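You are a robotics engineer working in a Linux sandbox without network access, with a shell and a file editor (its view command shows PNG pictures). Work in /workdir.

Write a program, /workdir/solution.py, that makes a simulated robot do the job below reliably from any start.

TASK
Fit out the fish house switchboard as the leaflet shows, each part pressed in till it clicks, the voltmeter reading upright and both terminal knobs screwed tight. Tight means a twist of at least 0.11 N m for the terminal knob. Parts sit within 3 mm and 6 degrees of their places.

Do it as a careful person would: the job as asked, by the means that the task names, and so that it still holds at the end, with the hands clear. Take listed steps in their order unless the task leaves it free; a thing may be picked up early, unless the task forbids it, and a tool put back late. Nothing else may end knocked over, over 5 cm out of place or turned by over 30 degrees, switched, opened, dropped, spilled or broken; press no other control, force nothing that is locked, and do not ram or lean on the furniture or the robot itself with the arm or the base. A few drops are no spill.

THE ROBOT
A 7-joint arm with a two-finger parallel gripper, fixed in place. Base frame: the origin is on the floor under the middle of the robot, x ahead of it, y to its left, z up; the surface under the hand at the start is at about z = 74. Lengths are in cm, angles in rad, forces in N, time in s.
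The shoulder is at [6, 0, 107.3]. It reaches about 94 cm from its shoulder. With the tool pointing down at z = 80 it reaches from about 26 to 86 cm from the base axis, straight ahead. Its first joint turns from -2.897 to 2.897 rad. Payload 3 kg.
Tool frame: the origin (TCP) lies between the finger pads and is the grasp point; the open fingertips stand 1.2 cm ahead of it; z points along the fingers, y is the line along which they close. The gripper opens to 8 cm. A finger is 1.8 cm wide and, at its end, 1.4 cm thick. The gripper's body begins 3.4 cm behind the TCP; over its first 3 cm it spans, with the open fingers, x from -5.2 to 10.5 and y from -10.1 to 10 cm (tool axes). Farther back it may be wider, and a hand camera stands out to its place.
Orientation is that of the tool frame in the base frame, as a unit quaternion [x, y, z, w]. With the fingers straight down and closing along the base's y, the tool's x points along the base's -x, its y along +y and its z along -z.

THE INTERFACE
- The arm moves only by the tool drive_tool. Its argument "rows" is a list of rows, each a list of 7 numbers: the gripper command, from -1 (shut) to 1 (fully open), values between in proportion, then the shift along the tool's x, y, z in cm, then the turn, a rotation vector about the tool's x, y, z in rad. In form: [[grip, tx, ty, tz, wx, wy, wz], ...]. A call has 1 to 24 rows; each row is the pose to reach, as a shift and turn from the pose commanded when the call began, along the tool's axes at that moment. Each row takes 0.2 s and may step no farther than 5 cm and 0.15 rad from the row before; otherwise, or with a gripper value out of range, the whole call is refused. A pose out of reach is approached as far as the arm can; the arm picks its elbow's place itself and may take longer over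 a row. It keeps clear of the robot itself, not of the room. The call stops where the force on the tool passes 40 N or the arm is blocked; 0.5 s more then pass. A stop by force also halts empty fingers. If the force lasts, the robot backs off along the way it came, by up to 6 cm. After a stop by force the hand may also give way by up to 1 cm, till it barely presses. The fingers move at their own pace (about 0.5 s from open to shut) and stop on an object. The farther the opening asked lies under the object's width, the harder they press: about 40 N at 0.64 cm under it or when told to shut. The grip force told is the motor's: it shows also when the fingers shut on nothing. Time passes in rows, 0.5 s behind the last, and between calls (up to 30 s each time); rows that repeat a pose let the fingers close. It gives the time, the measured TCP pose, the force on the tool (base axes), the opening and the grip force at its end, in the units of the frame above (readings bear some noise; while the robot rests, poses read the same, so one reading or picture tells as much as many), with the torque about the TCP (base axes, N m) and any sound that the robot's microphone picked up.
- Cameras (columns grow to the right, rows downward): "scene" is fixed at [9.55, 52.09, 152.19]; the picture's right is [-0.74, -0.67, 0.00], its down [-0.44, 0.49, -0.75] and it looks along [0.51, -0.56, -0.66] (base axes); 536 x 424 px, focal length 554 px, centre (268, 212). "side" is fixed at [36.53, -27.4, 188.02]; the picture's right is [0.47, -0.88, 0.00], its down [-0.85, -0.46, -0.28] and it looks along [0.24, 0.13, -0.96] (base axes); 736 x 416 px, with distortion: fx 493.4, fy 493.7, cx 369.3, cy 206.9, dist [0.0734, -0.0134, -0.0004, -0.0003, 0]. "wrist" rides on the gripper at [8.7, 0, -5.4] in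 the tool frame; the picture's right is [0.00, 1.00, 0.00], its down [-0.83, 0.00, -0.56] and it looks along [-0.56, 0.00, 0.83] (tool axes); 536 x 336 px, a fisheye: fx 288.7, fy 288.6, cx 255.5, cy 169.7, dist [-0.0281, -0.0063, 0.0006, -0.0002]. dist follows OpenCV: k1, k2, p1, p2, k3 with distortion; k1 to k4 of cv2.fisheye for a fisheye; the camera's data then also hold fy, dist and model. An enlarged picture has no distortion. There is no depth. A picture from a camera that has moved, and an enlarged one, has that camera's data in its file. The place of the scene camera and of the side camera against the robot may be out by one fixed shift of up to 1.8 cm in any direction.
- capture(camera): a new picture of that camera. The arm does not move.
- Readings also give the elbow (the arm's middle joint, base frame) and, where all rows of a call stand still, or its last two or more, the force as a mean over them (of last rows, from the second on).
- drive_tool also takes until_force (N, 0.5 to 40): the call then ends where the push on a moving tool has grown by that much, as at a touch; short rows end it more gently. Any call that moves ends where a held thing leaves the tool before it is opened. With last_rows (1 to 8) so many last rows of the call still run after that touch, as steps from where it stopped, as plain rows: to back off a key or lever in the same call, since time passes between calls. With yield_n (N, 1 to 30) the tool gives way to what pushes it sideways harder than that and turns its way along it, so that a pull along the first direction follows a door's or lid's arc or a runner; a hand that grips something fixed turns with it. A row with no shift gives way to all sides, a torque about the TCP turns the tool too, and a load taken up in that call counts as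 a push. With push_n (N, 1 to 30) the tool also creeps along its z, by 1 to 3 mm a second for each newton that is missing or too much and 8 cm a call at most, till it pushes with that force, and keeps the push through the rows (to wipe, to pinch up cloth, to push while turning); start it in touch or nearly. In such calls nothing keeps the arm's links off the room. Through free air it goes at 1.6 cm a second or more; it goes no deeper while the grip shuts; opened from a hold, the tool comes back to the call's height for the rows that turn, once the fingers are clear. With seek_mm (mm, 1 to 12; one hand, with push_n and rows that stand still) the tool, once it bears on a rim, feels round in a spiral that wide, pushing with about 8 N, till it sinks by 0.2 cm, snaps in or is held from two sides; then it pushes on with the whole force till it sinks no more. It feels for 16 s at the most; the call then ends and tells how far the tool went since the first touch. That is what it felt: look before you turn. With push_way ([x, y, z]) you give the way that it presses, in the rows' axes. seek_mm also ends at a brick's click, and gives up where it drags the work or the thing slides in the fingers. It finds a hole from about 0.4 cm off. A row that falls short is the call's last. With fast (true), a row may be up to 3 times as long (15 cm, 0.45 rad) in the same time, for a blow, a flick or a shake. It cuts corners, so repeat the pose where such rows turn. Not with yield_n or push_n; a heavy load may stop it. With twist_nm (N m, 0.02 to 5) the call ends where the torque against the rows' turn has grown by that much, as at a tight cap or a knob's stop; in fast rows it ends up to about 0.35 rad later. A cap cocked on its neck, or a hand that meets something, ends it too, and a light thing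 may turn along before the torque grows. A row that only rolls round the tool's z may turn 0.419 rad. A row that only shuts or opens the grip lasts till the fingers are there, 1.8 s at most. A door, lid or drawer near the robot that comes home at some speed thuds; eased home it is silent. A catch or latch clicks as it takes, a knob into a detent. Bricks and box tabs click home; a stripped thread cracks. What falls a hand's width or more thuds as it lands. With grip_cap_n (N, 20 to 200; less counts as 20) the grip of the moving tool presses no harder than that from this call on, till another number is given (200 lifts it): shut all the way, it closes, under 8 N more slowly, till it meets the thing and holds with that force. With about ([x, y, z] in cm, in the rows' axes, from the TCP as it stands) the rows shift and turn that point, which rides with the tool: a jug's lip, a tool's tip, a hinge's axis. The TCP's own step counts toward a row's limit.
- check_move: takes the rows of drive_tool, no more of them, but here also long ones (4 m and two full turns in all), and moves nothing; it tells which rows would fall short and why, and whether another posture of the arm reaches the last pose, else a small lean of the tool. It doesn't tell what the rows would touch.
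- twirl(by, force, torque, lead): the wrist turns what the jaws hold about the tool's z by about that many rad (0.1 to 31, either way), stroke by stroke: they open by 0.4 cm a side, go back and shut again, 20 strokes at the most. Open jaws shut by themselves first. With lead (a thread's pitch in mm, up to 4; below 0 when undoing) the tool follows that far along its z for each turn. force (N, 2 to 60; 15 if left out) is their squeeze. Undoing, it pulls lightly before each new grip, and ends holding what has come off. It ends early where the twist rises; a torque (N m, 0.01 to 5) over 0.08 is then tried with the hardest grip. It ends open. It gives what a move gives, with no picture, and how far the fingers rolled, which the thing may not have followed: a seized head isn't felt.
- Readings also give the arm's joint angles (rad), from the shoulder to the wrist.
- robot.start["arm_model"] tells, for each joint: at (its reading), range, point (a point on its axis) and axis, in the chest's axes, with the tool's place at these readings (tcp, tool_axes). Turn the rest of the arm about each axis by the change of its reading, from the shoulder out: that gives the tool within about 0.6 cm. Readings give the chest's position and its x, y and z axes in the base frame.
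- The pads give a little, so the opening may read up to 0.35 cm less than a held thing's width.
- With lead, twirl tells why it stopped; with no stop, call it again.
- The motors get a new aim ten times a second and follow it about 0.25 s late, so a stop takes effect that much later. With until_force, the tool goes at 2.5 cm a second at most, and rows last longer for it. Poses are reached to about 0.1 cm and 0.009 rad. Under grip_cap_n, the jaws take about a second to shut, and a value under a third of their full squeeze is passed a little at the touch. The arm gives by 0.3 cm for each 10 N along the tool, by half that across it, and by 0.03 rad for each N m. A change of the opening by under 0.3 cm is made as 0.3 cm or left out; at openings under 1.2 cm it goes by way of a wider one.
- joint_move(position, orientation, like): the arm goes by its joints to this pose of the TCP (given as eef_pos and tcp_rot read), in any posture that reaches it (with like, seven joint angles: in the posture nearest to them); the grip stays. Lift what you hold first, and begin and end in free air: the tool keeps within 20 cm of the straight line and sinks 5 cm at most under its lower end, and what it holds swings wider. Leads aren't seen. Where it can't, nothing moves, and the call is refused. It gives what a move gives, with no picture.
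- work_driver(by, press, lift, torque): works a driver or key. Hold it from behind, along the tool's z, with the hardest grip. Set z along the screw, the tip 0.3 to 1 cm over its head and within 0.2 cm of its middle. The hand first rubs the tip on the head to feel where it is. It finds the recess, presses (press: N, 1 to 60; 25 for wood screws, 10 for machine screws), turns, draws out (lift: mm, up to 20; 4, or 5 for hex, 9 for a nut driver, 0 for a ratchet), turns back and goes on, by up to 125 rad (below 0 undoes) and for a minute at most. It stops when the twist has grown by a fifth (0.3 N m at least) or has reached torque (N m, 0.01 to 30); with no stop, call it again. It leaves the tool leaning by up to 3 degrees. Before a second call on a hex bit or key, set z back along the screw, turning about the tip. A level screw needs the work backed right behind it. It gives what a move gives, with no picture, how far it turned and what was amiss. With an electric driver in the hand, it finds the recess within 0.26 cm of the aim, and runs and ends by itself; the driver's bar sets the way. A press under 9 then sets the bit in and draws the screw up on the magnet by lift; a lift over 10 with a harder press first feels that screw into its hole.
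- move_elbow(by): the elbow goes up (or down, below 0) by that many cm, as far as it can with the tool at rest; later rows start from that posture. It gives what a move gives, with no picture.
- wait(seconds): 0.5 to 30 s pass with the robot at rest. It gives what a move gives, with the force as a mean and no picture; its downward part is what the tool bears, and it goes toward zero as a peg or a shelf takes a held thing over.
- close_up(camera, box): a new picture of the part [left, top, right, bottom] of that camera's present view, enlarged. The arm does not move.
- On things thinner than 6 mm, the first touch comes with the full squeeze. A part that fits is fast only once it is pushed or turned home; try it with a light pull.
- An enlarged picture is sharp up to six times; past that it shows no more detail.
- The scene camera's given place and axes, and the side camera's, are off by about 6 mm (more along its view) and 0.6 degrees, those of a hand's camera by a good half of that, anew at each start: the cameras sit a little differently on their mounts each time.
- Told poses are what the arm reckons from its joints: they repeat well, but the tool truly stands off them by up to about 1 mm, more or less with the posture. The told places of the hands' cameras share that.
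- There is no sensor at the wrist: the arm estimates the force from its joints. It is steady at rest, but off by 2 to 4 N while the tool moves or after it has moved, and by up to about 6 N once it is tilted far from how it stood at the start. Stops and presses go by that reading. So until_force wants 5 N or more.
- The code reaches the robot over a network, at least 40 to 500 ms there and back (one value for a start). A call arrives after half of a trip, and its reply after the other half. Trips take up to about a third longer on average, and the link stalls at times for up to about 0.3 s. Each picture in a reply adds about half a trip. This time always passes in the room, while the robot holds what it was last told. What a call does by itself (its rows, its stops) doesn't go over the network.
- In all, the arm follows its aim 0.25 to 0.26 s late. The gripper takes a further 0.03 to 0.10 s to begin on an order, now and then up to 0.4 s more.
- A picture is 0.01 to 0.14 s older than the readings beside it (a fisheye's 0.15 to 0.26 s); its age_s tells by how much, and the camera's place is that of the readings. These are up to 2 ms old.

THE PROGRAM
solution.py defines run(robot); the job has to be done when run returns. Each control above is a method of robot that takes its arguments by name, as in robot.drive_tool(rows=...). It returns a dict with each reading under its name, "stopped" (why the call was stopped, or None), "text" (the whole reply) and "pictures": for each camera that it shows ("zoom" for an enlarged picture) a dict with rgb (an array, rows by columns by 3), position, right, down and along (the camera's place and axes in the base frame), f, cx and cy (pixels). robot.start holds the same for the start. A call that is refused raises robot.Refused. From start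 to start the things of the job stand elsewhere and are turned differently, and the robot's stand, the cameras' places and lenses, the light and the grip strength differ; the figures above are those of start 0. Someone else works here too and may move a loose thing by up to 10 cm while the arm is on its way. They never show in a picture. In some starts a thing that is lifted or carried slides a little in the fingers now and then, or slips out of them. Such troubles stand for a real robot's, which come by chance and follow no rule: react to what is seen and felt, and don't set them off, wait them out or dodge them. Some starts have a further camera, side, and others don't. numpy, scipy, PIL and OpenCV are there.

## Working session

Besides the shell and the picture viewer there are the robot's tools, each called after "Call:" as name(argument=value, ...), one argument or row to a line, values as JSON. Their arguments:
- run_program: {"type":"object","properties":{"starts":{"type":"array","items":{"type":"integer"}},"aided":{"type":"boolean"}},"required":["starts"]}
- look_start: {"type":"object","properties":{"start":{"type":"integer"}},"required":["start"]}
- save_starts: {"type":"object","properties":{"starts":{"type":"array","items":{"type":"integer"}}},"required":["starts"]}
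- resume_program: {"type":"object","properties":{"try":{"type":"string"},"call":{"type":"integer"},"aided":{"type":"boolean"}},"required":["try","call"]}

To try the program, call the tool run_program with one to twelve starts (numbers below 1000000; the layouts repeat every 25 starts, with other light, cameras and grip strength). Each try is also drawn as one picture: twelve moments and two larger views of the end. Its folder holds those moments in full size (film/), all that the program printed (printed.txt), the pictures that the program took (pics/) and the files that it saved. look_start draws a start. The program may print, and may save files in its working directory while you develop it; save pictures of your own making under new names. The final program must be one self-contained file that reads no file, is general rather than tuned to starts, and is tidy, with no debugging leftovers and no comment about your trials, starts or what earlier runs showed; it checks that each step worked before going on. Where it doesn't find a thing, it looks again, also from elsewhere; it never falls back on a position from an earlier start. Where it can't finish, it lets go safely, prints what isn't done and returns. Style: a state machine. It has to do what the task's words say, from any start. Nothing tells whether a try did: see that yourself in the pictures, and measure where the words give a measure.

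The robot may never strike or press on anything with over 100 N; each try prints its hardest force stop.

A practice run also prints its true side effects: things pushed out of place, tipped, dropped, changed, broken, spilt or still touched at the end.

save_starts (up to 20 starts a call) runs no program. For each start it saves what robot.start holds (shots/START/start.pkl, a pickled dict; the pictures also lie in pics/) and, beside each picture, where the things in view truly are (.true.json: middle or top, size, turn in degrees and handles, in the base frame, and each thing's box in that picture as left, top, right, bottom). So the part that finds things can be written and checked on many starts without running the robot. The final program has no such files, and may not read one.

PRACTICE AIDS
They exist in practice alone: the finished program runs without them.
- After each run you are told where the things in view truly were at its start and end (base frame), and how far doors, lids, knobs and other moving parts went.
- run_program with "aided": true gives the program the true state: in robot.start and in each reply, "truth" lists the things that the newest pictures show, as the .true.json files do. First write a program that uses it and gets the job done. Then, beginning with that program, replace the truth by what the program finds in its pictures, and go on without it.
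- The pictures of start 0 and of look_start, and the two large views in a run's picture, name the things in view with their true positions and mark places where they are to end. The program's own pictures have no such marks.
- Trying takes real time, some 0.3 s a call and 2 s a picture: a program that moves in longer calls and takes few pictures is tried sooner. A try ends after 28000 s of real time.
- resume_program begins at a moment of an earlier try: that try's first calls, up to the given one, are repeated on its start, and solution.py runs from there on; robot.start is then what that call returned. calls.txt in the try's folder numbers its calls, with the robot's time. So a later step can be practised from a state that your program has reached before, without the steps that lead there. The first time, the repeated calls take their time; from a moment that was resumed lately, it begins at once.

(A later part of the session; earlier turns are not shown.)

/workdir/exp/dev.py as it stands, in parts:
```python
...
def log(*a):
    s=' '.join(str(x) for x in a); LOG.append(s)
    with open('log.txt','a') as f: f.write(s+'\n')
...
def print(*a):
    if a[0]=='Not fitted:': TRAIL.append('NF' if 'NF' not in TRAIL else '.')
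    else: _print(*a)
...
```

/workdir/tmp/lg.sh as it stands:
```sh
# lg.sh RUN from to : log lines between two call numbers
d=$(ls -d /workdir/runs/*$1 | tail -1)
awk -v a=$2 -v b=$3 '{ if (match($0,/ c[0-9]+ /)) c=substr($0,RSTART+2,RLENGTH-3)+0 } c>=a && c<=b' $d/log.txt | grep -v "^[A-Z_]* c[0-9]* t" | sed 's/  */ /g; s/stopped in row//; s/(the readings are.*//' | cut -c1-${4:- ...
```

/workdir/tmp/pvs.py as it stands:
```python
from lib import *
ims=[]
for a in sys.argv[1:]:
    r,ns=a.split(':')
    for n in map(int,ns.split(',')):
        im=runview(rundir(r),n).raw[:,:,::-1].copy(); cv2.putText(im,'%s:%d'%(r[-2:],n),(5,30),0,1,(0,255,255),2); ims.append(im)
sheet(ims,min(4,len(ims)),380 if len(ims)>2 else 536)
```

```bash
cd /workdir/tmp && sh lg.sh 043_start69 1598 1700 140 | grep -vE "look v" | cut -c1-140 | head -75
```

```text
 c1598 t2598 rows 1 at [68.78 33.84 84.57] err [0. 0.02 0.03] 0.1 F [ 1. 1.9 -0.5] w 2.72 
 c1599 t2599 rows 1 at [68.76 33.8 87.06] err [-0.02 -0.02 0.02] 0.2 F [ 0.5 1.1 -1.6] w 2.72 
 c1600 t2602 swing at [52.23 36.11 82.88] err [-0.01 0.03 0.02] q [ 0.7 0.5 -0. 2.1 0. 0.6 0.6] dq 0.01 w 2.72 
 c1601 t2605 rows 6u at [52.27 36.09 77.25] err [ 0.03 0.01 -0.02] 0.2 F [0.4 0.4 1.7] w 2.72 
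 c1602 t2606 rows 3 at [52.3 36.12 77.22] err [0.06 0.04 0.5 ] 0.4 F [-1.2 -1.2 12.1] w 2.72 M [-0.1 -0.02 0. ] 
 c1603 t2607 rows 1 at [52.31 36.13 77.23] err [0.01 0.01 0.01] 0.3 F [-0.1 -0.2 2.1] w 2.72 
 c1604 t2608 rows 1 at [52.31 36.13 77.23] err [0.01 0.01 0.01] 0.2 F [ 0. -0.2 1.7] w 4.12 
 c1605 t2609 rows 1 at [52.24 36.1 81.22] err [-0.06 -0.02 0. ] 0.3 F [ 1.1 0.2 -1. ] w 4.12 
 >> 9 relay [51.99 36.05 75.85] sl1 y-179 -> board [69. 33.86 79.64] tilt 1 width 2.8
 c1606 t2611 swing at [52.04 36.04 80.45] err [0.02 0. 0. ] q [ 0.7 0.5 -0. 2.1 0. 0.5 0.6] dq 0.01 w 4.12 
 look_again relay [51.99 36.05 75.85] sl1 y-179 -> relay [52.21 36.1 75.82] sl1 y-178 0.99
 c1609 t2613 rows 1 at [52.23 36.1 80.44] err [-0. 0. -0.01] 0.3 F [-0.2 -0.1 0.5] w 4.12 
 c1610 t2615 rows 4u at [52.18 36.11 77.23] err [-0.05 0.01 -0.04] 0.4 F [0.2 1.8 1.3] w 4.12 
 c1611 t2616 rows 1 at [52.25 36.07 77.26] err [ 0.02 -0.03 -0.01] 0.2 F [-0.3 2.3 -0.3] w 2.72 
 c1612 t2617 rows 2 at [52.23 36.07 83.18] err [-0. -0.03 -0. ] 0.2 F [-0.3 1.7 -0.8] w 0.0 STOP  2: the held thing left the tool; the comma
 c1613 t2619 rows 1 at [52.24 36.08 83.19] err [0.01 0.01 0.01] 0.0 F [-0.4 1.7 -0.6] w 8.01 
 c1614 t2621 swing at [57.89 36.79 95.69] err [ 0.05 -0.06 0.05] q [0.6 0.6 0. 1.4 0.2 1.5 0.4] dq 0.01 w 8.01 
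 >> 9 relay [46.22 64.33 75.43] sl90 y51 -> bench [43.89 35.35 75.43] tilt 0 width 2.8
 c1617 t2624 rows 1 at [57.88 36.8 95.66] err [ 0.04 -0.05 0.02] 0.2 F [-0.4 0.5 -0.5] w 4.09 
 c1618 t2625 swing at [46.53 64.83 80.39] err [-0.06 0.03 -0.04] q [ 1. 1. 0. 1.1 -0. 1. 0.1] dq 0.01 w 4.09 
 look_again relay [46.22 64.33 75.43] sl90 y51 -> relay [46.26 64.25 75.42] sl90 y51 0.89
 c1621 t2628 rows 1 at [46.65 64.72 80.44] err [ 0.01 -0. 0.01] 0.2 F [-0.3 1.7 0. ] w 4.09 
 c1622 t2630 rows 5u at [46.63 64.74 75.55] err [-0.01 0.02 -0.02] 0.2 F [-1.8 1.3 1.2] w 4.09 
 c1623 t2631 rows 1 at [46.62 64.73 75.54] err [-0.02 0.01 -0.03] 0.2 F [-1.8 1.4 1.4] w 2.8 
 c1624 t2632 rows 2 at [46.61 64.68 81.38] err [-0.03 -0.04 -0.03] 0.3 F [ 1. 1.8 -0.9] w 2.8 
 c1625 t2635 swing at [44.11 36.77 81.43] err [0.02 0.14 0.02] q [ 0.7 0.4 0. 2.3 -0. 0.4 -0.6] dq 0.04 w 0.0 the held thing left the tool; 
 c1626 t2637 rows 1 at [44.11 36.78 81.44] err [0. 0.01 0.01] 0.0 F [ 0. 0.8 -0.6] w 8.01 
 c1627 t2639 swing at [45.68 42.22 95.63] err [ 0.01 0.01 -0.01] q [ 0.9 0.4 -0. 1.7 -0.2 1.4 -0.4] dq 0.00 w 8.01 
 recognise at [47.49 28.73 75.03] -> relay [47.24 28.93 75.43] sl90 y-8
 >> 9 relay [47.24 28.93 75.43] sl90 y-8 -> bench [43.31 32.14 75.43] tilt 0 width 2.8
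 c1631 t2642 rows 1 at [45.69 42.21 95.62] err [ 0.02 -0. -0.02] 0.2 F [ 0.7 1. -1.7] w 4.09 
 c1632 t2645 swing at [48.62 28.74 80.42] err [-0.01 0.02 -0.01] q [ 0.6 0.4 -0. 2.3 0. 0.4 0.7] dq 0.01 w 4.09 
 look_again relay [47.24 28.93 75.43] sl90 y-8 -> relay [47.23 28.92 75.4 ] sl90 y-9 0.92
 c1635 t2647 rows 1 at [48.66 28.74 80.44] err [0.05 0.03 0.01] 0.1 F [0.7 2.5 1. ] w 4.09 
 c1636 t2650 rows 5u at [48.64 28.77 75.58] err [0.03 0.06 0.03] 0.1 F [-0.6 1. 1.3] w 4.09 
 c1637 t2651 rows 1 at [48.62 28.76 75.57] err [0.01 0.05 0.02] 0.1 F [-0.8 0.9 1.4] w 2.8 
 c1638 t2652 rows 2 at [48.55 28.7 81.46] err [-0.06 -0.01 -0. ] 0.1 F [ 0.5 1.4 -2.7] w 2.8 
 c1639 t2653 swing at [45.45 31.79 81.48] err [ 0.07 -0.04 0.02] q [ 0.7 0.4 0. 2.4 -0. 0.4 0.8] dq 0.01 w 2.8 
 c1640 t2656 rows 6u at [45.42 31.82 75.89] err [ 0.04 -0.01 -0.01] 0.1 F [-1. 1. 0.9] w 2.8 
 c1641 t2657 rows 3 at [45.45 31.82 75.55] err [ 0.07 -0.01 0.2 ] 0.1 F [-1.3 0.4 5. ] w 2.8 
 c1642 t2658 rows 1 at [45.46 31.82 75.55] err [0.01 0. 0. ] 0.1 F [-0.6 0.8 1.1] w 2.8 
 c1643 t2659 rows 1 at [45.46 31.82 75.55] err [0.01 0. 0. ] 0.1 F [-0.7 0.8 0.9] w 4.09 
 c1644 t2660 rows 1 at [45.4 31.82 79.55] err [-0.05 0. 0. ] 0.2 F [ 0.3 1.5 -0.7] w 4.09 
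 >> 9 relay [44. 32.04 75.43] sl90 y-8 -> bench [47.99 44.04 75.13] tilt 50 width 2.8
 c1645 t2661 rows 1 at [45.41 31.78 83.56] err [-0.04 -0.04 0.01] 0.1 F [-0.6 1.5 -1. ] w 4.09 
 c1646 t2663 swing at [45.52 31.81 83.59] err [ 0.02 -0.01 0.04] q [0.5 0.6 0. 1.8 0.5 1.5 0.4] dq 0.02 w 4.09 
 c1647 t2664 rows 1 at [45.56 31.82 80.68] err [ 0.06 0. -0.01] 0.4 F [-0.7 -3.5 1.7] w 4.09 
 look_again relay [44. 32.04 75.43] sl90 y-8 -> relay [44.05 31.99 75.44] sl90 y-8 0.94
 c1650 t2666 rows 1 at [45.55 31.81 80.68] err [-0. 0.05 -0.01] 0.4 F [-0.8 -3.5 1.6] w 4.09 
 c1651 t2668 rows 5u at [45.53 31.76 75.66] err [-0.02 -0. -0.04] 0.5 F [-1. -1.5 1.7] w 4.09 
 c1652 t2670 rows 1 at [45.53 31.76 75.68] err [-0.02 -0. -0.02] 0.3 F [-1. -1.6 1.8] w 2.8 
 c1653 t2671 rows 2 at [45.5 31.77 81.53] err [-0.05 0.01 -0.02] 0.2 F [-2.1 -3.7 -1. ] w 2.8 
 c1654 t2671 rows 1 at [45.56 31.79 83.57] err [0.01 0.03 0.02] 0.2 F [-1.7 -3.5 -1.4] w 2.8 
 c1655 t2676 swing at [47.98 43.83 83.62] err [0.03 0.03 0.07] q [ 0.8 0.5 0. 2.1 1.7 0.4 -2.2] dq 0.03 w 2.8 
 c1656 t2677 rows 1 at [47.98 43.86 83.19] err [0.03 0.06 0. ] 0.3 F [-0.5 0.2 2.4] w 2.8 
 c1657 t2680 rows 6u at [47.97 43.84 77.63] err [0.02 0.04 0.01] 0.3 F [-0.2 -0.9 2.3] w 2.8 
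 c1658 t2681 rows 3 at [48.02 43.86 77.34] err [0.07 0.06 0.27] 0.2 F [-1. -1. 5.8] w 2.8 
 c1659 t2682 rows 1 at [48.03 43.86 77.34] err [0.01 0. 0. ] 0.2 F [-0.4 -0.9 2.2] w 2.8 
 c1660 t2683 rows 1 at [48.03 43.86 77.34] err [0.01 0. 0. ] 0.2 F [-0.4 -0.8 2.3] w 4.09 
 c1661 t2684 rows 1 at [48.07 43.85 81.35] err [ 0.05 -0.01 0.01] 0.3 F [-1.3 -1.7 0.2] w 4.09 
 >> 9 relay [47.99 44.04 75.83] sl0 y172 -> board [69. 33.86 79.64] tilt 0 width 2.8
 c1662 t2685 rows 1 at [47.99 43.83 82.37] err [-0.03 -0.03 -0.06] 0.2 F [-1.5 -1. -0.4] w 4.09 
 c1663 t2688 swing at [47.99 44. 82.41] err [ 0. -0.04 -0.02] q [ 0.8 0.5 0. 2. -0. 0.6 -0.6] dq 0.02 w 4.09 
 c1664 t2689 rows 1 at [48.01 44.08 80.47] err [0.02 0.04 0.04] 0.3 F [-0.2 0.2 2.9] w 4.09 
 look_again relay [47.99 44.04 75.83] sl0 y172 -> relay [48.02 44.05 75.82] sl0 y171 0.93
 c1667 t2691 rows 1 at [48. 44.06 80.48] err [-0.02 0.01 0.05] 0.4 F [-0.3 0.2 2.6] w 4.09 
 c1668 t2693 rows 4u at [48. 44.1 77.26] err [-0.02 0.05 -0.01] 0.4 F [-0.2 1.7 0.8] w 4.09 
 c1669 t2694 rows 1 at [48.05 44.02 77.26] err [ 0.03 -0.03 -0.01] 0.1 F [-0.5 2.4 0.3] w 2.72 
 c1670 t2696 rows 2 at [48.01 44.03 83.12] err [-0.01 -0.02 -0.02] 0.2 F [ 0.7 1.6 -1.1] w 2.69 
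 c1671 t2696 rows 1 at [48.03 44.04 85.17] err [ 0.01 -0.01 0.03] 0.1 F [ 0.5 -0.6 -1.2] w 2.66 
 c1672 t2699 swing at [69.02 33.81 85.1 ] err [ 0.05 -0.05 -0.04] q [0.5 0.8 0. 1.5 0. 0.9 0.5] dq 0.01 w 2.66 
 c1673 t2700 rows 1 at [69. 33.82 84.88] err [ 0.03 -0.04 0. ] 0.4 F [-1.4 1.3 -1. ] w 2.66 
 c1674 t2700 rows 1 at [69.02 33.84 84.19] err [ 0.05 -0.02 0.03] 0.4 F [0.1 0.3 1.6] w 2.66 
 c1675 t2701 rows 1 at [69. 33.83 84.15] err [ 0.03 -0.03 -0.01] 0.4 F [0.2 0.5 0.4] w 4.06 
 DROP c1675 relay [69. 33.83 84.15] 
```

```bash
cd /workdir/tmp && cat ../runs/043_start54/printed.txt | cut -c1-900 | head -3; sh lg.sh 043_start54 52 100 150 | head -50; cat tfp_after.txt
```

```text
GRASP>SURVEY@63 2CARRY>RECOVER@411 RECOVER>SURVEY@411 3[1]3D527 RECOVER>SURVEY@527 4[2]2[3]1[4]1[5]2D1074 RECOVER>SURVEY@1074 [6]1TW16 [7]APPROACH>SURVEY@1523 2D1893 RECOVER>SURVEY@1893 2TW-8 [8]1D2007 RECOVER>SURVEY@2007 2[9]3D2479 RECOVER>SURVEY@2479 3[10]2[11]3D3000 RECOVER>SURVEY@3000 1[12]3D3412 RECOVER>SURVEY@3412 1[13]3[14]2D3854 RECOVER>SURVEY@3854 1SET_DOWN>SURVEY@3893 2[15]
calls 3940 pics 1617 t 5361.7 cpu 1321 real 6543
 c52 t73 rows 1 at [ 75.98 6.17 101.64] err [-0.02 -0.05 0.01] 0.1 F [ 0.5 0.9 -1.8] w 4.0 
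 c53 t76 swing at [61.3 -7.68 91.15] err [-0.03 0. -0. ] q [-0. 0.4 -0. 2. -0.5 1.1 0. ] dq 0.01 w 4.0 
 c54 t78 swing at [ 46.64 -21.55 80.71] err [-0.02 0.04 0.04] q [-0.5 0.3 -0. 2.5 -1.3 0.4 -0.9] dq 0.01 w 4.0 
 c56 look v31 [ 46.65 -21.55 74.25] 2.8596323032349593
 look_again red fuse [ 46.65 -21.55 74.25] sl89 y56 -> red fuse [ 46.68 -21.55 74.25] sl89 y55 0.96
 c57 t80 rows 1 at [ 46.69 -21.63 80.72] err [ 0.01 -0.04 0.05] 0.1 F [ 2. 0.7 -0.1] w 4.0 
 c58 t82 rows 5u at [ 46.66 -21.64 75.75] err [-0.02 -0.05 0.03] 0.1 F [0.3 0.3 0.3] w 4.0 
 c59 t84 rows 2 at [ 46.64 -21.66 75.49] err [-0.04 -0.07 0.22] 0.3 F [-1.5 0.9 6.4] w 3.99 
 c60 t84 rows 1 at [ 46.63 -21.65 75.49] err [-0.05 -0.06 -0.02] 0.3 F [0. 0.8 0.7] w 4.0 
 c61 t85 rows 1 at [ 46.64 -21.65 75.59] err [-0.04 -0.06 0.08] 0.3 F [ 0.9 0.9 -1.3] w 0.0 
 c62 t86 rows 1 at [ 46.64 -21.65 75.58] err [-0.04 -0.06 0.07] 0.3 F [ 1.1 0.8 -1.3] w 4.0 thud, thud 
 c63 t87 rows 2 at [ 46.6 -21.65 80.71] err [-0.08 -0.06 0.04] 0.3 F [ 0.6 -0.4 -1.8] w 4.0 
 c64 t89 rows 1 at [ 46.61 -21.65 80.7 ] err [-0.07 -0.06 0.03] 0.3 F [ 0.7 -0.5 -1.6] w 8.0 
 c65 t90 swing at [ 46.46 -15.88 95.7 ] err [-0.01 0.01 0.07] q [-0.3 -0.2 0. 2.6 -0.7 0.7 -1.4] dq 0.01 w 8.0 
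 c67 look v32
 c68 t95 swing at [93.2 -1.59 90.29] err [ 0.01 -0.03 -0.01] q [ 0. 1.1 0. 1. -0.9 0.6 -1.8] dq 0.02 w 8.0 
 c70 look v33
 c71 t98 swing at [ 83.76 -20.15 93.63] err [-0.02 -0.09 0. ] q [-0.2 0.8 0. 1.3 -0.4 0.7 -2.3] dq 0.01 w 8.0 
 c73 look v34
 c74 t102 swing at [ 69.42 -34.7 93.63] err [0.07 0.04 0. ] q [-0.5 0.5 0. 1.8 -0.5 0.5 -2.2] dq 0.01 w 8.0 
 c76 look v35
 c77 look v36 [ 59.83 -45.29 75.01] 3.263005462813667
 recognise at [ 59.83 -45.29 75.01] -> None
 c78 look v37 [ 62.81 -42.22 75.01] 3.907703963448445
 recognise at [ 62.81 -42.22 75.01] -> None
 c79 t106 swing at [ 55.3 -49.66 93.62] err [ 0.01 0.03 -0.01] q [-0.8 0.5 -0. 1.9 -0.5 0.5 -2.2] dq 0.01 w 8.0 
 c81 look v38
 c82 look v39 [ 63.86 -56.16 75.01] 3
 recognise at [ 63.86 -56.16 75.01] -> None
 c83 look v40 [ 62.75 -53.21 75.01] 3
 recognise at [ 62.75 -53.21 75.01] -> None
 c84 look v41 [ 58.61 -46.33 75.01] 3
 recognise at [ 58.61 -46.33 75.01] -> None
 c85 look v42 [ 54.45 -44.32 75.01] 3
 recognise at [ 54.45 -44.32 75.01] -> None
 c86 look v43 [ 35.49 -47.57 75.01] 3.4679902430275753
 recognise at [ 35.49 -47.57 75.01] -> None
 c87 t115 swing at [ 41.27 -65.16 93.61] err [-0.02 -0.07 -0.02] q [-1.1 0.6 -0. 1.7 -0.4 0.6 -2.2] dq 0.00 w 8.0 
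 c89 look v44
 c90 t119 swing at [ 26.41 -49.6 93.71] err [-0.04 -0.01 0.08] q [-1.1 0.1 -0.1 2.4 -0.7 0.3 -1.9] dq 0.06 w 8.0 
 c92 look v45
 c93 look v46 [ 31.58 -46.57 75.01] 5.159978970808844
 recognise at [ 31.58 -46.57 75.01] -> None
 c94 t124 swing at [ 39.93 -34.04 93.62] err [ 0.07 0.04 -0.01] q [-0.9 -0. 0.1 2.6 -0.8 0.3 -1.8] dq 0.11 w 8.0 
 c96 look v47
 c97 look v48 [ 36.03 -41.79 75.8 ] 9
 rack fit [ 0.07 0.01 -0.01] 0.02 0.95 len 62 [ 36.1 -41.79 75.79]
 c98 t128 swing at [ 53.32 -19.43 93.65] err [-0.04 0.01 0.02] q [-0.7 0. 0.3 2.5 -0.8 0.3 -1.9] dq 0.28 w 8.0 
 c100 look v49
53
```

```bash
cd /workdir/tmp && grep ">>" ../runs/043_start54/log.txt | head -3; for r in 040_start104 036_start54 034_start4; do echo $r; grep -A14 ">> .*red fuse \[ *46" ../runs/$r/log.txt | cut -c1-140 | grep -v "look v" | head -14; done; cat pl.py | head -30; FIRST=3 python pvs.py 043_start54:31,32; ps aux | grep tfp | head -3
```

```text
  >> 0 red fuse [ 46.65 -21.55  74.25] sl89 y56 -> bench [58.02  2.47 74.24] tilt 24 width None
  >> 0 red fuse [ 29.57 -31.25  74.25] sl89 y-142 -> bench [ 49.56 -50.7   74.24] tilt 18 width 1.88
  >> 0 red fuse [ 49.45 -50.96  74.25] sl89 y-112 -> rack [ 40.29 -40.11  75.78] tilt 50 width 1.88
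040_start104
  >> 0 red fuse [ 46.67 -21.3   74.21] sl89 y56 -> bench [57.97  2.6  74.21] tilt 24 width None
APPROACH c54 t73 cpu37
   c55 t76 rows 1 at [ 82.52 -24.63  97.72] err [ 0.02 -0.06 -0.01] 0.2 F [ 0.5  1.3 -1. ] w 3.99  
   c56 t80 swing at [ 46.67 -21.35  80.63] err [-0.   -0.01 -0.01] q [-0.5  0.3 -0.   2.5 -1.3  0.4 -0.9] dq 0.04 w 3.99  
    look_again red fuse [ 46.67 -21.3   74.21] sl89 y56 -> red fuse [ 46.64 -21.41  74.21] sl89 y55 0.93
GRASP c58 t81 cpu37
   c59 t82 rows 1 at [ 46.69 -21.43  80.61] err [ 0.05  0.02 -0.03] 0.2 F [-0.2  1.1  1.5] w 3.99  
   c60 t85 rows 5u at [ 46.64 -21.47  75.7 ] err [-0.   -0.02  0.02] 0.2 F [-0.1  1.   1.6] w 3.99  
   c61 t86 rows 2 at [ 46.66 -21.47  75.47] err [ 0.02 -0.02  0.24] 0.2 F [-0.6  0.6  7.4] w 4.03  
   c62 t86 rows 1 at [ 46.65 -21.46  75.48] err [ 0.01 -0.01 -0.01] 0.2 F [-0.6  0.9  2.7] w 3.99  
   c63 t88 rows 1 at [ 46.65 -21.46  75.48] err [ 0.01 -0.01 -0.01] 0.2 F [-0.5  0.5  1.9] w 1.78  
CARRY c63 t88 cpu37
   c64 t89 rows 2 at [ 46.63 -21.46  81.31] err [-0.01 -0.01 -0.04] 0.3 F [0.3 1.3 1.1] w 1.78  
   c65 t91 swing at [57.96  2.74 81.32] err [-0.06 -0.12 -0.03] q [ 0.1  0.4 -0.   2.3 -1.1  0.4 -1.1] dq 0.01 w 1.78  
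036_start54
  >> 11 red fuse [ 46.6  -21.54  74.22] sl89 y56 -> bench [60.64 -5.97 74.22] tilt 24 width None
APPROACH c745 t1230 cpu71
   c746 t1232 rows 1 at [ 57.21 -24.79  84.62] err [-0.05  0.03 -0.03] 0.2 F [ 0.5  0.1 -2.5] w 4.0  
   c747 t1234 swing at [ 46.64 -21.61  84.65] err [ 0.03 -0.03  0.  ] q [-0.5  0.2 -0.1  2.6 -1.2  0.3 -1.2] dq 0.05 w 4.0  
   c748 t1235 rows 1 at [ 46.6  -21.53  80.71] err [-0.01  0.05  0.06] 0.3 F [ 0.6  0.8 -0.3] w 4.0  
    look_again red fuse [ 46.6  -21.54  74.22] sl89 y56 -> red fuse [ 46.68 -21.56  74.22] sl89 y55 0.89
GRASP c750 t1236 cpu72
   c751 t1237 rows 1 at [ 46.74 -21.61  80.61] err [ 0.05 -0.02 -0.04] 0.3 F [ 0.3  0.7 -0.2] w 4.0  
   c752 t1240 rows 5u at [ 46.71 -21.61  75.74] err [ 0.02 -0.02  0.04] 0.3 F [0.6 0.2 0. ] w 4.0  
   c753 t1241 rows 2 at [ 46.73 -21.58  75.47] err [0.04 0.01 0.22] 0.2 F [-0.3  0.6  6.1] w 4.0  
   c754 t1242 rows 1 at [ 46.73 -21.58  75.47] err [ 0.04  0.01 -0.02] 0.2 F [0.7 0.5 0.4] w 4.0  
   c755 t1243 rows 1 at [ 46.73 -21.58  75.47] err [ 0.04  0.01 -0.02] 0.2 F [0.7 0.4 0.2] w 0.0  
   c756 t1244 rows 1 at [ 46.74 -21.58  75.47] err [ 0.05  0.01 -0.02] 0.2 F [0.6 0.3 0. ] w 4.0  
   c757 t1245 rows 2 at [ 46.65 -21.59  80.63] err [-0.04  0.   -0.02] 0.1 F [ 0.4 -1.5 -2.7] w 4.0  
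034_start4
  >> 0 red fuse [ 46.63 -21.35  74.17] sl89 y56 -> bench [57.93  2.63 74.24] tilt 24 width None
APPROACH c52 t85 cpu33
   c53 t96 rows 1 at [ 75.9    6.34 101.6 ] err [-0.   -0.06  0.01] 0.2 F [ 0.8  0.1 -0.4] w 3.99  
   c54 t100 swing at [ 46.67 -21.43  84.65] err [ 0.03 -0.04  0.06] q [-0.4  0.2 -0.1  2.6 -1.1  0.4 -1.1] dq 0.06 w 3.99  
   c55 t102 rows 1 at [ 46.66 -21.42  80.65] err [ 0.02 -0.03  0.06] 0.1 F [2.9 0.2 1.7] w 3.99  
    look_again red fuse [ 46.63 -21.35  74.17] sl89 y56 -> red fuse [ 46.64 -21.36  74.17] sl89 y56 0.90
GRASP c57 t103 cpu33
   c58 t105 rows 1 at [ 46.63 -21.41  80.65] err [-0.01 -0.01  0.06] 0.2 F [2.8 0.3 1.2] w 3.99  
   c59 t108 rows 5u at [ 46.63 -21.41  75.64] err [-0.01 -0.01 -0.  ] 0.2 F [2.4 1.8 0.4] w 3.99  
   c60 t109 rows 2 at [ 46.63 -21.4   75.42] err [-0.01  0.    0.23] 0.2 F [2.3 3.4 5.5] w 4.01  
   c61 t110 rows 1 at [ 46.62 -21.38  75.42] err [-0.02  0.02 -0.02] 0.2 F [3.3 3.2 1.4] w 3.99  
   c62 t112 rows 1 at [ 46.62 -21.39  75.44] err [-0.02  0.01  0.  ] 0.2 F [3.5 3.1 1.6] w 2.06  
CARRY c62 t112 cpu33
   c63 t113 rows 2 at [ 46.59 -21.43  81.34] err [-0.05 -0.03  0.02] 0.2 F [ 2.  -0.3 -0.4] w 2.06  
from lib import *
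def topview(j,out=None,extra=()):
    room=j.room; im=np.full((560,900,3),235,np.uint8); B=inverse(room.board)
    px=lambda P:(apply(B,P)[:,:2]*(7,-7)+(450,250))
    for s in room.fixtures():
        if not s.is_print: cv2.polylines(im,[cv2.convexHull(px(s.points).astype(np.int32))],1,(120,120,120))
    for p in room.loose:
        for s in p.solids:
            if not s.is_print: fill(im,px(s.points),PAL.get(s.paint,(170,170,170)))
    sh=px(j.hand.arm.shoulder[None])[0].astype(int)
    for r in (40,72,85): cv2.circle(im,tuple(sh),r*7,(200,150,150))
    for s in extra: cv2.polylines(im,[cv2.convexHull(px(s.points).astype(np.int32))],1,(0,120,0))
    return im
if __name__=='__main__':
    ims=[]
    for a in sys.argv[1:]:
        r,c=a.split('@'); j=state_at(rundir(r),int(c)); k,seat=STEPS[len(j.room.fitted)]
        print(a,k.name,[(apply(inverse(j.room.board),p.middle).round(1),round(p.slant),round(np.linalg.norm(p.middle[:2]-(6,0)))) for p in j.room.loose if p.kind is k],'missing',[x.name for x in j.scout.missing()])
        ims.append(topview(j))
    sheet(ims,2,750)
```

View /workdir/tmp/a.png

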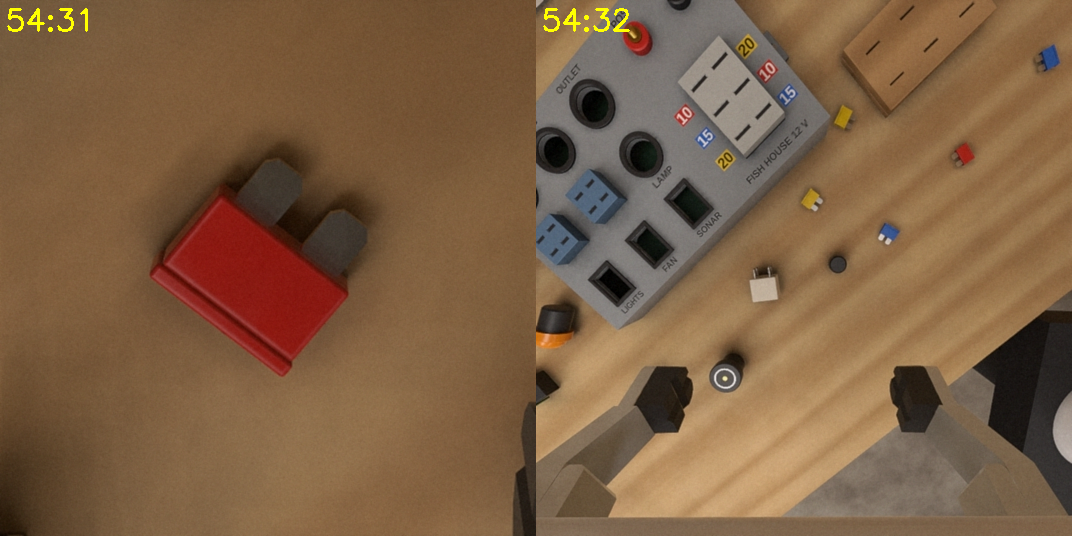

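```bash
cd /workdir/tmp && cat > gstat.py <<'E'
import re,glob,sys,collections,numpy as np
S=collections.defaultdict(list)
for d in sorted(sum((glob.glob('/workdir/runs/%s_*'%r) for r in sys.argv[1:]),[])):
    L=open(d+'/log.txt').read()
    for m in re.finditer(r'>> (\d+) (.*?) \[(.*?)\] sl(\d+) y\S+ -> (\w+) \[.*?\] tilt (\S+) width (\S+)\n(.*?)(?=\nCHOOSE|\Z)',L,re.S):
        body=m[8]; st=re.findall(r'^([A-Z_]+) c(\d+)',body,re.M); names=[s for s,_ in st]
        if 'GRASP' not in names: continue
        i=names.index('GRASP'); nxt=names[i+1] if i+1<len(names) else '?'
        fam=m[2].split()[-1]; fam={'voltmeter':'round','charger':'round','outlet':'round','lamp':'round'}.get(fam,fam)
        sl=int(m[4]); key=(fam,'up' if sl<25 else 'lie' if sl<135 else 'head','askew' if m[7]=='None' else 'grip')
        out='gfail' if nxt=='SURVEY' else 'lost' if 'RECOVER' in names and 'DROP' not in body else 'ok'
        S[key].append((out,d.split('/')[-1].replace('start',''),int(st[i][1]),m[6]))
for k in sorted(S):
    v=S[k]; print(k,len(v),collections.Counter(o for o,*_ in v).most_common())
    print('     gfail:',' '.join('%s@%d(t%s)'%x[1:] for x in v if x[0]=='gfail')[:600])
    if k[2]=='askew': print('     ok:',' '.join('%s@%d(t%s)'%x[1:] for x in v if x[0]!='gfail')[:900])
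E
python gstat.py 035 036 040 042 043
```

```text
('cover', 'up', 'askew') 8 [('ok', 8)]
     gfail: 
     ok: 035_26@438(t24) 036_50@1275(t0) 036_51@1429(t24) 036_55@2276(t0) 040_100@399(t0) 040_101@461(t24) 040_105@397(t0) 043_51@330(t24)
('cover', 'up', 'grip') 82 [('ok', 82)]
     gfail: 
('fuse', 'lie', 'askew') 110 [('ok', 104), ('gfail', 4), ('lost', 2)]
     gfail: 035_26@182(t-12) 036_54@750(t24) 043_51@175(t-12) 043_54@56(t24)
     ok: 035_26@124(t-12) 035_26@199(t-6) 035_34@191(t0) 035_34@366(t0) 035_36@122(t-6) 035_36@238(t0) 035_36@302(t6) 035_36@359(t18) 035_37@130(t-6) 035_37@229(t-6) 035_37@349(t6) 035_40@286(t-12) 035_42@112(t-6) 035_43@121(t0) 035_43@343(t6) 035_44@211(t0) 035_45@230(t6) 035_45@349(t-6) 035_48@60(t0) 036_50@844(t6) 036_50@921(t0) 036_50@1062(t0) 036_50@1081(t0) 036_51@1023(t6) 036_51@1180(t18) 036_51@1265(t0) 036_51@1352(t-12) 036_52@1328(t6) 036_52@1390(t0) 036_52@1508(t32) 036_52@1690(t6) 036_52@1795(t18) 036_53@1041(t0) 036_53@1272(t0) 036_53@1335(t-6) 036_53@1390(t6) 036_53@1468(t6) 036_54@843(t-12) 036_54@988(t6) 036_54@1171(t-12) 036_55@1656(t18) 036_56@972(t-24) 036_56@1027(t0) 036_56@1088(t-6) 036_57@755(t0) 036_57@969(t-6) 036_58@973(t0) 036_58@1036(t6) 036_58@1114(t0) 036_59@1372(t0) 036_59@1609(t18) 040_100@59(t0) 040_100@220(t0) 040_101@128(t0) 040_101@187(t-12) 040_102@128(t0) 040_
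('fuse', 'lie', 'grip') 553 [('ok', 542), ('lost', 6), ('gfail', 5)]
     gfail: 040_102@111(t0) 040_107@363(t-12) 042_115@311(t0) 043_57@232(t0) 043_62@70(t0)
('fuse', 'up', 'grip') 327 [('ok', 327)]
     gfail: 
('knob', 'lie', 'askew') 6 [('ok', 6)]
     gfail: 
     ok: 036_52@137(t0) 036_52@286(t0) 036_55@74(t-12) 036_55@200(t0) 036_56@200(t-6) 036_58@154(t32)
('knob', 'lie', 'grip') 21 [('ok', 21)]
     gfail: 
('knob', 'up', 'askew') 1 [('ok', 1)]
     gfail: 
     ok: 042_113@403(t-12)
('knob', 'up', 'grip') 170 [('ok', 168), ('lost', 2)]
     gfail: 
('relay', 'head', 'askew') 2 [('ok', 2)]
     gfail: 
     ok: 036_51@599(t6) 036_59@913(t0)
('relay', 'head', 'grip') 8 [('ok', 7), ('lost', 1)]
     gfail: 
('relay', 'lie', 'askew') 21 [('ok', 20), ('lost', 1)]
     gfail: 
     ok: 035_37@653(t6) 035_42@667(t-24) 035_43@666(t12) 035_45@674(t12) 035_49@676(t18) 036_51@564(t-6) 036_53@764(t44) 036_57@361(t-6) 036_58@451(t32) 040_103@687(t44) 040_107@702(t0) 040_108@670(t32) 042_112@676(t6) 042_117@669(t-24) 042_118@695(t12) 042_120@690(t12) 042_121@676(t6) 043_51@716(t-6) 043_53@1089(t44) 043_62@1341(t6) 043_69@1688(t0)
('relay', 'lie', 'grip') 165 [('ok', 158), ('lost', 6), ('gfail', 1)]
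     gfail: 036_53@780(t50)
('relay', 'up', 'grip') 127 [('ok', 122), ('lost', 5)]
     gfail: 
('rocker', 'head', 'askew') 1 [('ok', 1)]
     gfail: 
     ok: 035_45@855(t44)
('rocker', 'head', 'grip') 27 [('ok', 24), ('lost', 3)]
     gfail: 
('rocker', 'lie', 'askew') 36 [('ok', 35), ('lost', 1)]
     gfail: 
     ok: 035_34@827(t-12) 035_40@861(t-24) 035_47@730(t6) 035_49@792(t6) 036_50@657(t6) 036_51@690(t-12) 036_51@721(t12) 036_52@941(t6) 036_52@956(t0) 036_56@608(t6) 036_57@551(t6) 036_57@611(t6) 036_58@679(t0) 036_59@1099(t12) 040_100@742(t24) 040_101@831(t-24) 040_102@815(t6) 040_102@915(t6) 040_103@839(t-6) 040_106@795(t12) 040_107@837(t6) 042_113@841(t0) 042_113@873(t0) 042_115@892(t-24) 042_116@787(t24) 042_119@868(t0) 042_121@774(t6) 042_121@832(t0) 042_122@758(t6) 043_51@772(t-24) 043_53@1316(t0) 043_54@3881(t0) 043_60@1025(t0) 043_60@1196(t32) 043_66@1201(t24) 043_69@2140(t32)
('rocker', 'lie', 'grip') 259 [('ok', 248), ('lost', 11)]
     gfail: 
('rocker', 'up', 'grip') 172 [('ok', 171), ('lost', 1)]
     gfail: 
('round', 'head', 'grip') 2 [('ok', 2)]
     gfail: 
('round', 'lie', 'askew') 26 [('ok', 26)]
     gfail: 
     ok: 035_40@598(t32) 035_44@580(t0) 035_45@564(t24) 035_47@557(t6) 035_49@565(t32) 036_51@442(t0) 036_52@437(t44) 036_53@629(t6) 036_58@356(t6) 036_59@670(t12) 040_101@665(t0) 040_102@641(t44) 040_103@589(t6) 040_108@575(t6) 040_110@644(t-6) 042_114@574(t0) 042_115@628(t32) 042_116@645(t6) 042_120@579(t12) 042_122@588(t6) 043_51@600(t0) 043_54@2857(t6) 043_60@593(t0) 043_60@835(t6) 043_66@1009(t12) 043_69@474(t0)
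('round', 'lie', 'grip') 94 [('ok', 90), ('gfail', 3), ('lost', 1)]
     gfail: 043_60@544(t0) 043_60@560(t6) 043_60@577(t-12)
('round', 'up', 'askew') 2 [('ok', 2)]
     gfail: 
     ok: 040_110@545(t47) 043_60@482(t47)
('round', 'up', 'grip') 298 [('ok', 295), ('lost', 2), ('gfail', 1)]
     gfail: 042_119@524(t24)
```

```bash
cd /workdir/tmp && for x in 035_start26:182 043_start51:175 040_start102:111 040_start107:363 042_start115:311 043_start57:232 043_start62:70 036_start54:750; do r=${x%:*}; c=${x#*:}; echo "== $x"; sh lg.sh $r $((c-6)) $((c+16)) 125 | grep -E ">>|look_again|rows [0-9]+u|rows 1 at|recogn" | grep -v "w 8.0\|w 7.9" | awk '{ if ($0 ~ /rows/) { s=$0; sub(/err.*F \[[^]]*\]/,"",s); print s } else print }' | head -12; done 2>&1 | cut -c1-125; cat tfp_after.txt
```

```text
== 035_start26:182
 c176 t279 rows 1 at [63.65 -2.44 80.92]  w 1.31 
 c177 t280 rows 1 at [63.64 -2.43 83.67]  w 1.31 
 >> 2 blue fuse [47.91 -9.79 74.21] sl89 y-151 -> bench [ 47.29 -27.76 74.2 ] tilt -12 width None
 c178 t283 rows 1 at [63.64 -2.43 83.64]  w 3.91 
 c180 t286 rows 1 at [47.93 -9.84 80.55]  w 3.91 
 look_again blue fuse [47.91 -9.79 74.21] sl89 y-151 -> blue fuse [47.97 -9.94 74.21] sl89 y-151 0.96
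 c183 t289 rows 1 at [47.99 -9.99 80.47]  w 3.91 
 c184 t292 rows 5u at [ 47.97 -10. 75.53]  w 3.91 
 c186 t294 rows 1 at [ 47.98 -10.03 75.37]  w 3.91 
 c187 t295 rows 1 at [ 47.98 -10.03 75.37]  w 0.0 
 c188 t296 rows 1 at [ 47.98 -10.03 75.38]  w 3.91 
 recognise at [ 49.99 -15.29 74.97] -> blue fuse [ 50.01 -15.25 74.21] sl89 y-87
== 043_start51:175
 c169 t228 rows 1 at [58.42 -0.01 80.89]  w 1.31 
 c170 t228 rows 1 at [58.36 0. 83.63]  w 1.31 
 >> 2 blue fuse [47.94 -9.9 74.18] sl89 y-151 -> bench [ 47.31 -27.83 74.17] tilt -12 width None
 c171 t230 rows 1 at [58.38 0. 83.61]  w 3.9 
 c173 t233 rows 1 at [ 47.96 -10. 80.53]  w 3.9 
 look_again blue fuse [47.94 -9.9 74.18] sl89 y-151 -> blue fuse [47.99 -9.89 74.18] sl89 y-151 0.98
 c176 t235 rows 1 at [ 47.95 -10. 80.5 ]  w 3.9 
 c177 t238 rows 5u at [47.99 -9.97 75.56]  w 3.9 
 c179 t240 rows 1 at [47.95 -9.95 75.36]  w 3.9 
 c180 t241 rows 1 at [47.95 -9.95 75.36]  w 0.0 
 c181 t242 rows 1 at [47.96 -9.95 75.36]  w 3.9 
 recognise at [ 48.77 -13.39 74.94] -> blue fuse [ 48.75 -13.67 74.17] sl89 y76
== 040_start102:111
 c105 t178 rows 1 at [68.64 10.01 81.07]  w 0.41 
 c106 t179 rows 1 at [68.64 10.01 81.07]  w 1.29 
 c107 t180 rows 1 at [68.68 10. 83.85]  w 1.29 
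 >> 1 yellow fuse [67.01 -3.75 74.27] sl89 y87 -> bench [ 71.78 -18.31 74.27] tilt 0 width 1.88
 c108 t182 rows 1 at [68.68 10.01 83.84]  w 3.18 
 look_again yellow fuse [67.01 -3.75 74.27] sl89 y87 -> yellow fuse [67.07 -3.8 74.27] sl89 y87 0.99
 c112 t187 rows 1 at [67.14 -3.07 80.43]  w 3.18 
 c113 t189 rows 5u at [67.15 -3.05 75.55]  w 3.18 
 c115 t192 rows 1 at [67.17 -3.06 75.25]  w 3.18 
 c116 t193 rows 1 at [67.15 -3.06 75.34]  w 0.0 
 c117 t194 rows 1 at [67.15 -3.06 75.34]  w 3.18 
 recognise at [63.66 -9.83 75.04] -> yellow fuse [65.55 -9.32 74.27] sl89 y83
== 040_start107:363
 c357 t464 rows 1 at [ 58.36 -10.11 80.88]  w 1.4 
 c358 t464 rows 1 at [ 58.34 -10.05 83.56]  w 1.4 
 >> 5 blue fuse [ 42.88 -13.86 74.25] sl89 y-39 -> bench [ 38.91 -37.68 74.25] tilt -12 width 1.88
 c359 t466 rows 1 at [ 58.34 -10.08 84.52]  w 3.2 
 c361 t470 rows 1 at [ 43.47 -14.31 80.56]  w 3.2 
 look_again blue fuse [ 42.88 -13.86 74.25] sl89 y-39 -> blue fuse [ 42.95 -13.94 74.25] sl89 y-38 1.00
 c364 t472 rows 1 at [ 43.56 -14.41 80.6 ]  w 3.2 
 c365 t474 rows 5u at [ 43.58 -14.4 75.63]  w 3.2 
 c367 t476 rows 1 at [ 43.54 -14.41 75.41]  w 3.2 
 c368 t477 rows 1 at [ 43.54 -14.41 75.41]  w 0.0 
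 c369 t478 rows 1 at [ 43.54 -14.41 75.41]  w 3.2 
 recognise at [ 47.84 -19.29 75.01] -> blue fuse [ 47.83 -19.35 74.25] sl89 y-36
== 042_start115:311
 recognise at [ 56.2 -21.23 74.97] -> yellow fuse [ 56.08 -21.13 74.21] sl89 y-49
 >> 4 yellow fuse [ 56.08 -21.13 74.21] sl89 y-49 -> bench [ 64.14 -16.76 74.2 ] tilt 0 width 1.88
 c308 t451 rows 1 at [ 60.5 -17.63 95.57]  w 3.2 
 look_again yellow fuse [ 56.08 -21.13 74.21] sl89 y-49 -> yellow fuse [ 56.06 -21.1 74.21] sl89 y-49 0.97
 c312 t457 rows 1 at [ 56.55 -21.65 80.36]  w 3.2 
 c313 t459 rows 5u at [ 56.53 -21.65 75.44]  w 3.2 
 c315 t462 rows 1 at [ 56.56 -21.64 75.26]  w 3.2 
 c316 t463 rows 1 at [ 56.56 -21.64 75.26]  w 0.0 
 c317 t464 rows 1 at [ 56.55 -21.64 75.26]  w 3.2 
 recognise at [ 60.07 -10.52 74.97] -> None
 recognise at [ 55.6 -13.81 74.97] -> yellow fuse [ 55.48 -13.57 74.21] sl89 y-50
 >> 4 yellow fuse [ 55.48 -13.57 74.21] sl89 y-50 -> rack [58.18 -8.24 75.75] tilt 50 width 1.88
== 043_start57:232
 c226 t299 rows 1 at [ 61. -12.54 80.94]  w 0.4 
 c227 t300 rows 1 at [ 61.01 -12.55 80.94]  w 1.29 
 c228 t301 rows 1 at [ 61.03 -12.57 83.7 ]  w 1.29 
 >> 1 yellow fuse [ 75.5 -33.3 74.21] sl89 y39 -> bench [ 66.73 -34.18 74.2 ] tilt 0 width 1.88
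 c229 t303 rows 1 at [ 61.03 -12.56 83.66]  w 3.2 
 look_again yellow fuse [ 75.5 -33.3 74.21] sl89 y39 -> yellow fuse [ 75.53 -33.32 74.21] sl89 y39 0.99
 c233 t308 rows 1 at [ 76.12 -32.86 80.42]  w 3.2 
 c234 t310 rows 5u at [ 76.12 -32.87 75.42]  w 3.2 
 c236 t312 rows 1 at [ 76.13 -32.86 75.24]  w 3.2 
 c237 t313 rows 1 at [ 76.13 -32.86 75.24]  w 0.0 
 c238 t314 rows 1 at [ 76.13 -32.86 75.24]  w 3.2 
 recognise at [ 58.56 -29.28 74.97] -> None
== 043_start62:70
 recognise at [63.33 29.48 74.97] -> blue rocker [63.34 29.36 75.17] sl83 y-30
 recognise at [84.38 13.68 74.97] -> None
 recognise at [88.73 27.48 74.97] -> voltmeter [89.94 27.51 75.77] sl0 y91
 >> 0 red fuse [ 48.8 -42.03 74.2 ] sl89 y-44 -> bench [ 46.74 -41.83 74.2 ] tilt 0 width 1.88
 c67 t87 rows 1 at [ 68.43 28.38 101.51]  w 3.22 
 look_again red fuse [ 48.8 -42.03 74.2 ] sl89 y-44 -> red fuse [ 48.79 -42.01 74.2 ] sl89 y-44 0.98
 c71 t93 rows 1 at [ 49.25 -42.54 80.38]  w 3.22 
 c72 t96 rows 5u at [ 49.32 -42.54 75.43]  w 3.22 
 c74 t98 rows 1 at [ 49.28 -42.51 75.23]  w 3.22 
 c75 t98 rows 1 at [ 49.28 -42.51 75.21]  w 0.0 
 c76 t99 rows 1 at [ 49.28 -42.51 75.21]  w 3.2 
 recognise at [ 44.55 -35.23 74.97] -> red fuse [ 44.4 -35.04 74.21] sl89 y-45
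== 036_start54:750
 c744 t1229 rows 1 at [ 57.27 -24.81 79.88]  w 4.3 
 c745 t1230 rows 1 at [ 57.25 -24.82 82.59]  w 4.3 
 >> 11 red fuse [ 46.6 -21.54 74.22] sl89 y56 -> bench [60.64 -5.97 74.22] tilt 24 width None
 c746 t1232 rows 1 at [ 57.21 -24.79 84.62]  w 4.0 
 c748 t1235 rows 1 at [ 46.6 -21.53 80.71]  w 4.0 
 look_again red fuse [ 46.6 -21.54 74.22] sl89 y56 -> red fuse [ 46.68 -21.56 74.22] sl89 y55 0.89
 c751 t1237 rows 1 at [ 46.74 -21.61 80.61]  w 4.0 
 c752 t1240 rows 5u at [ 46.71 -21.61 75.74]  w 4.0 
 c754 t1242 rows 1 at [ 46.73 -21.58 75.47]  w 4.0 
 c755 t1243 rows 1 at [ 46.73 -21.58 75.47]  w 0.0 
 c756 t1244 rows 1 at [ 46.74 -21.58 75.47]  w 4.0 
 recognise at [ 47.38 -24.61 74.99] -> red fuse [ 47.41 -24.85 74.22] sl89 y115
53
```

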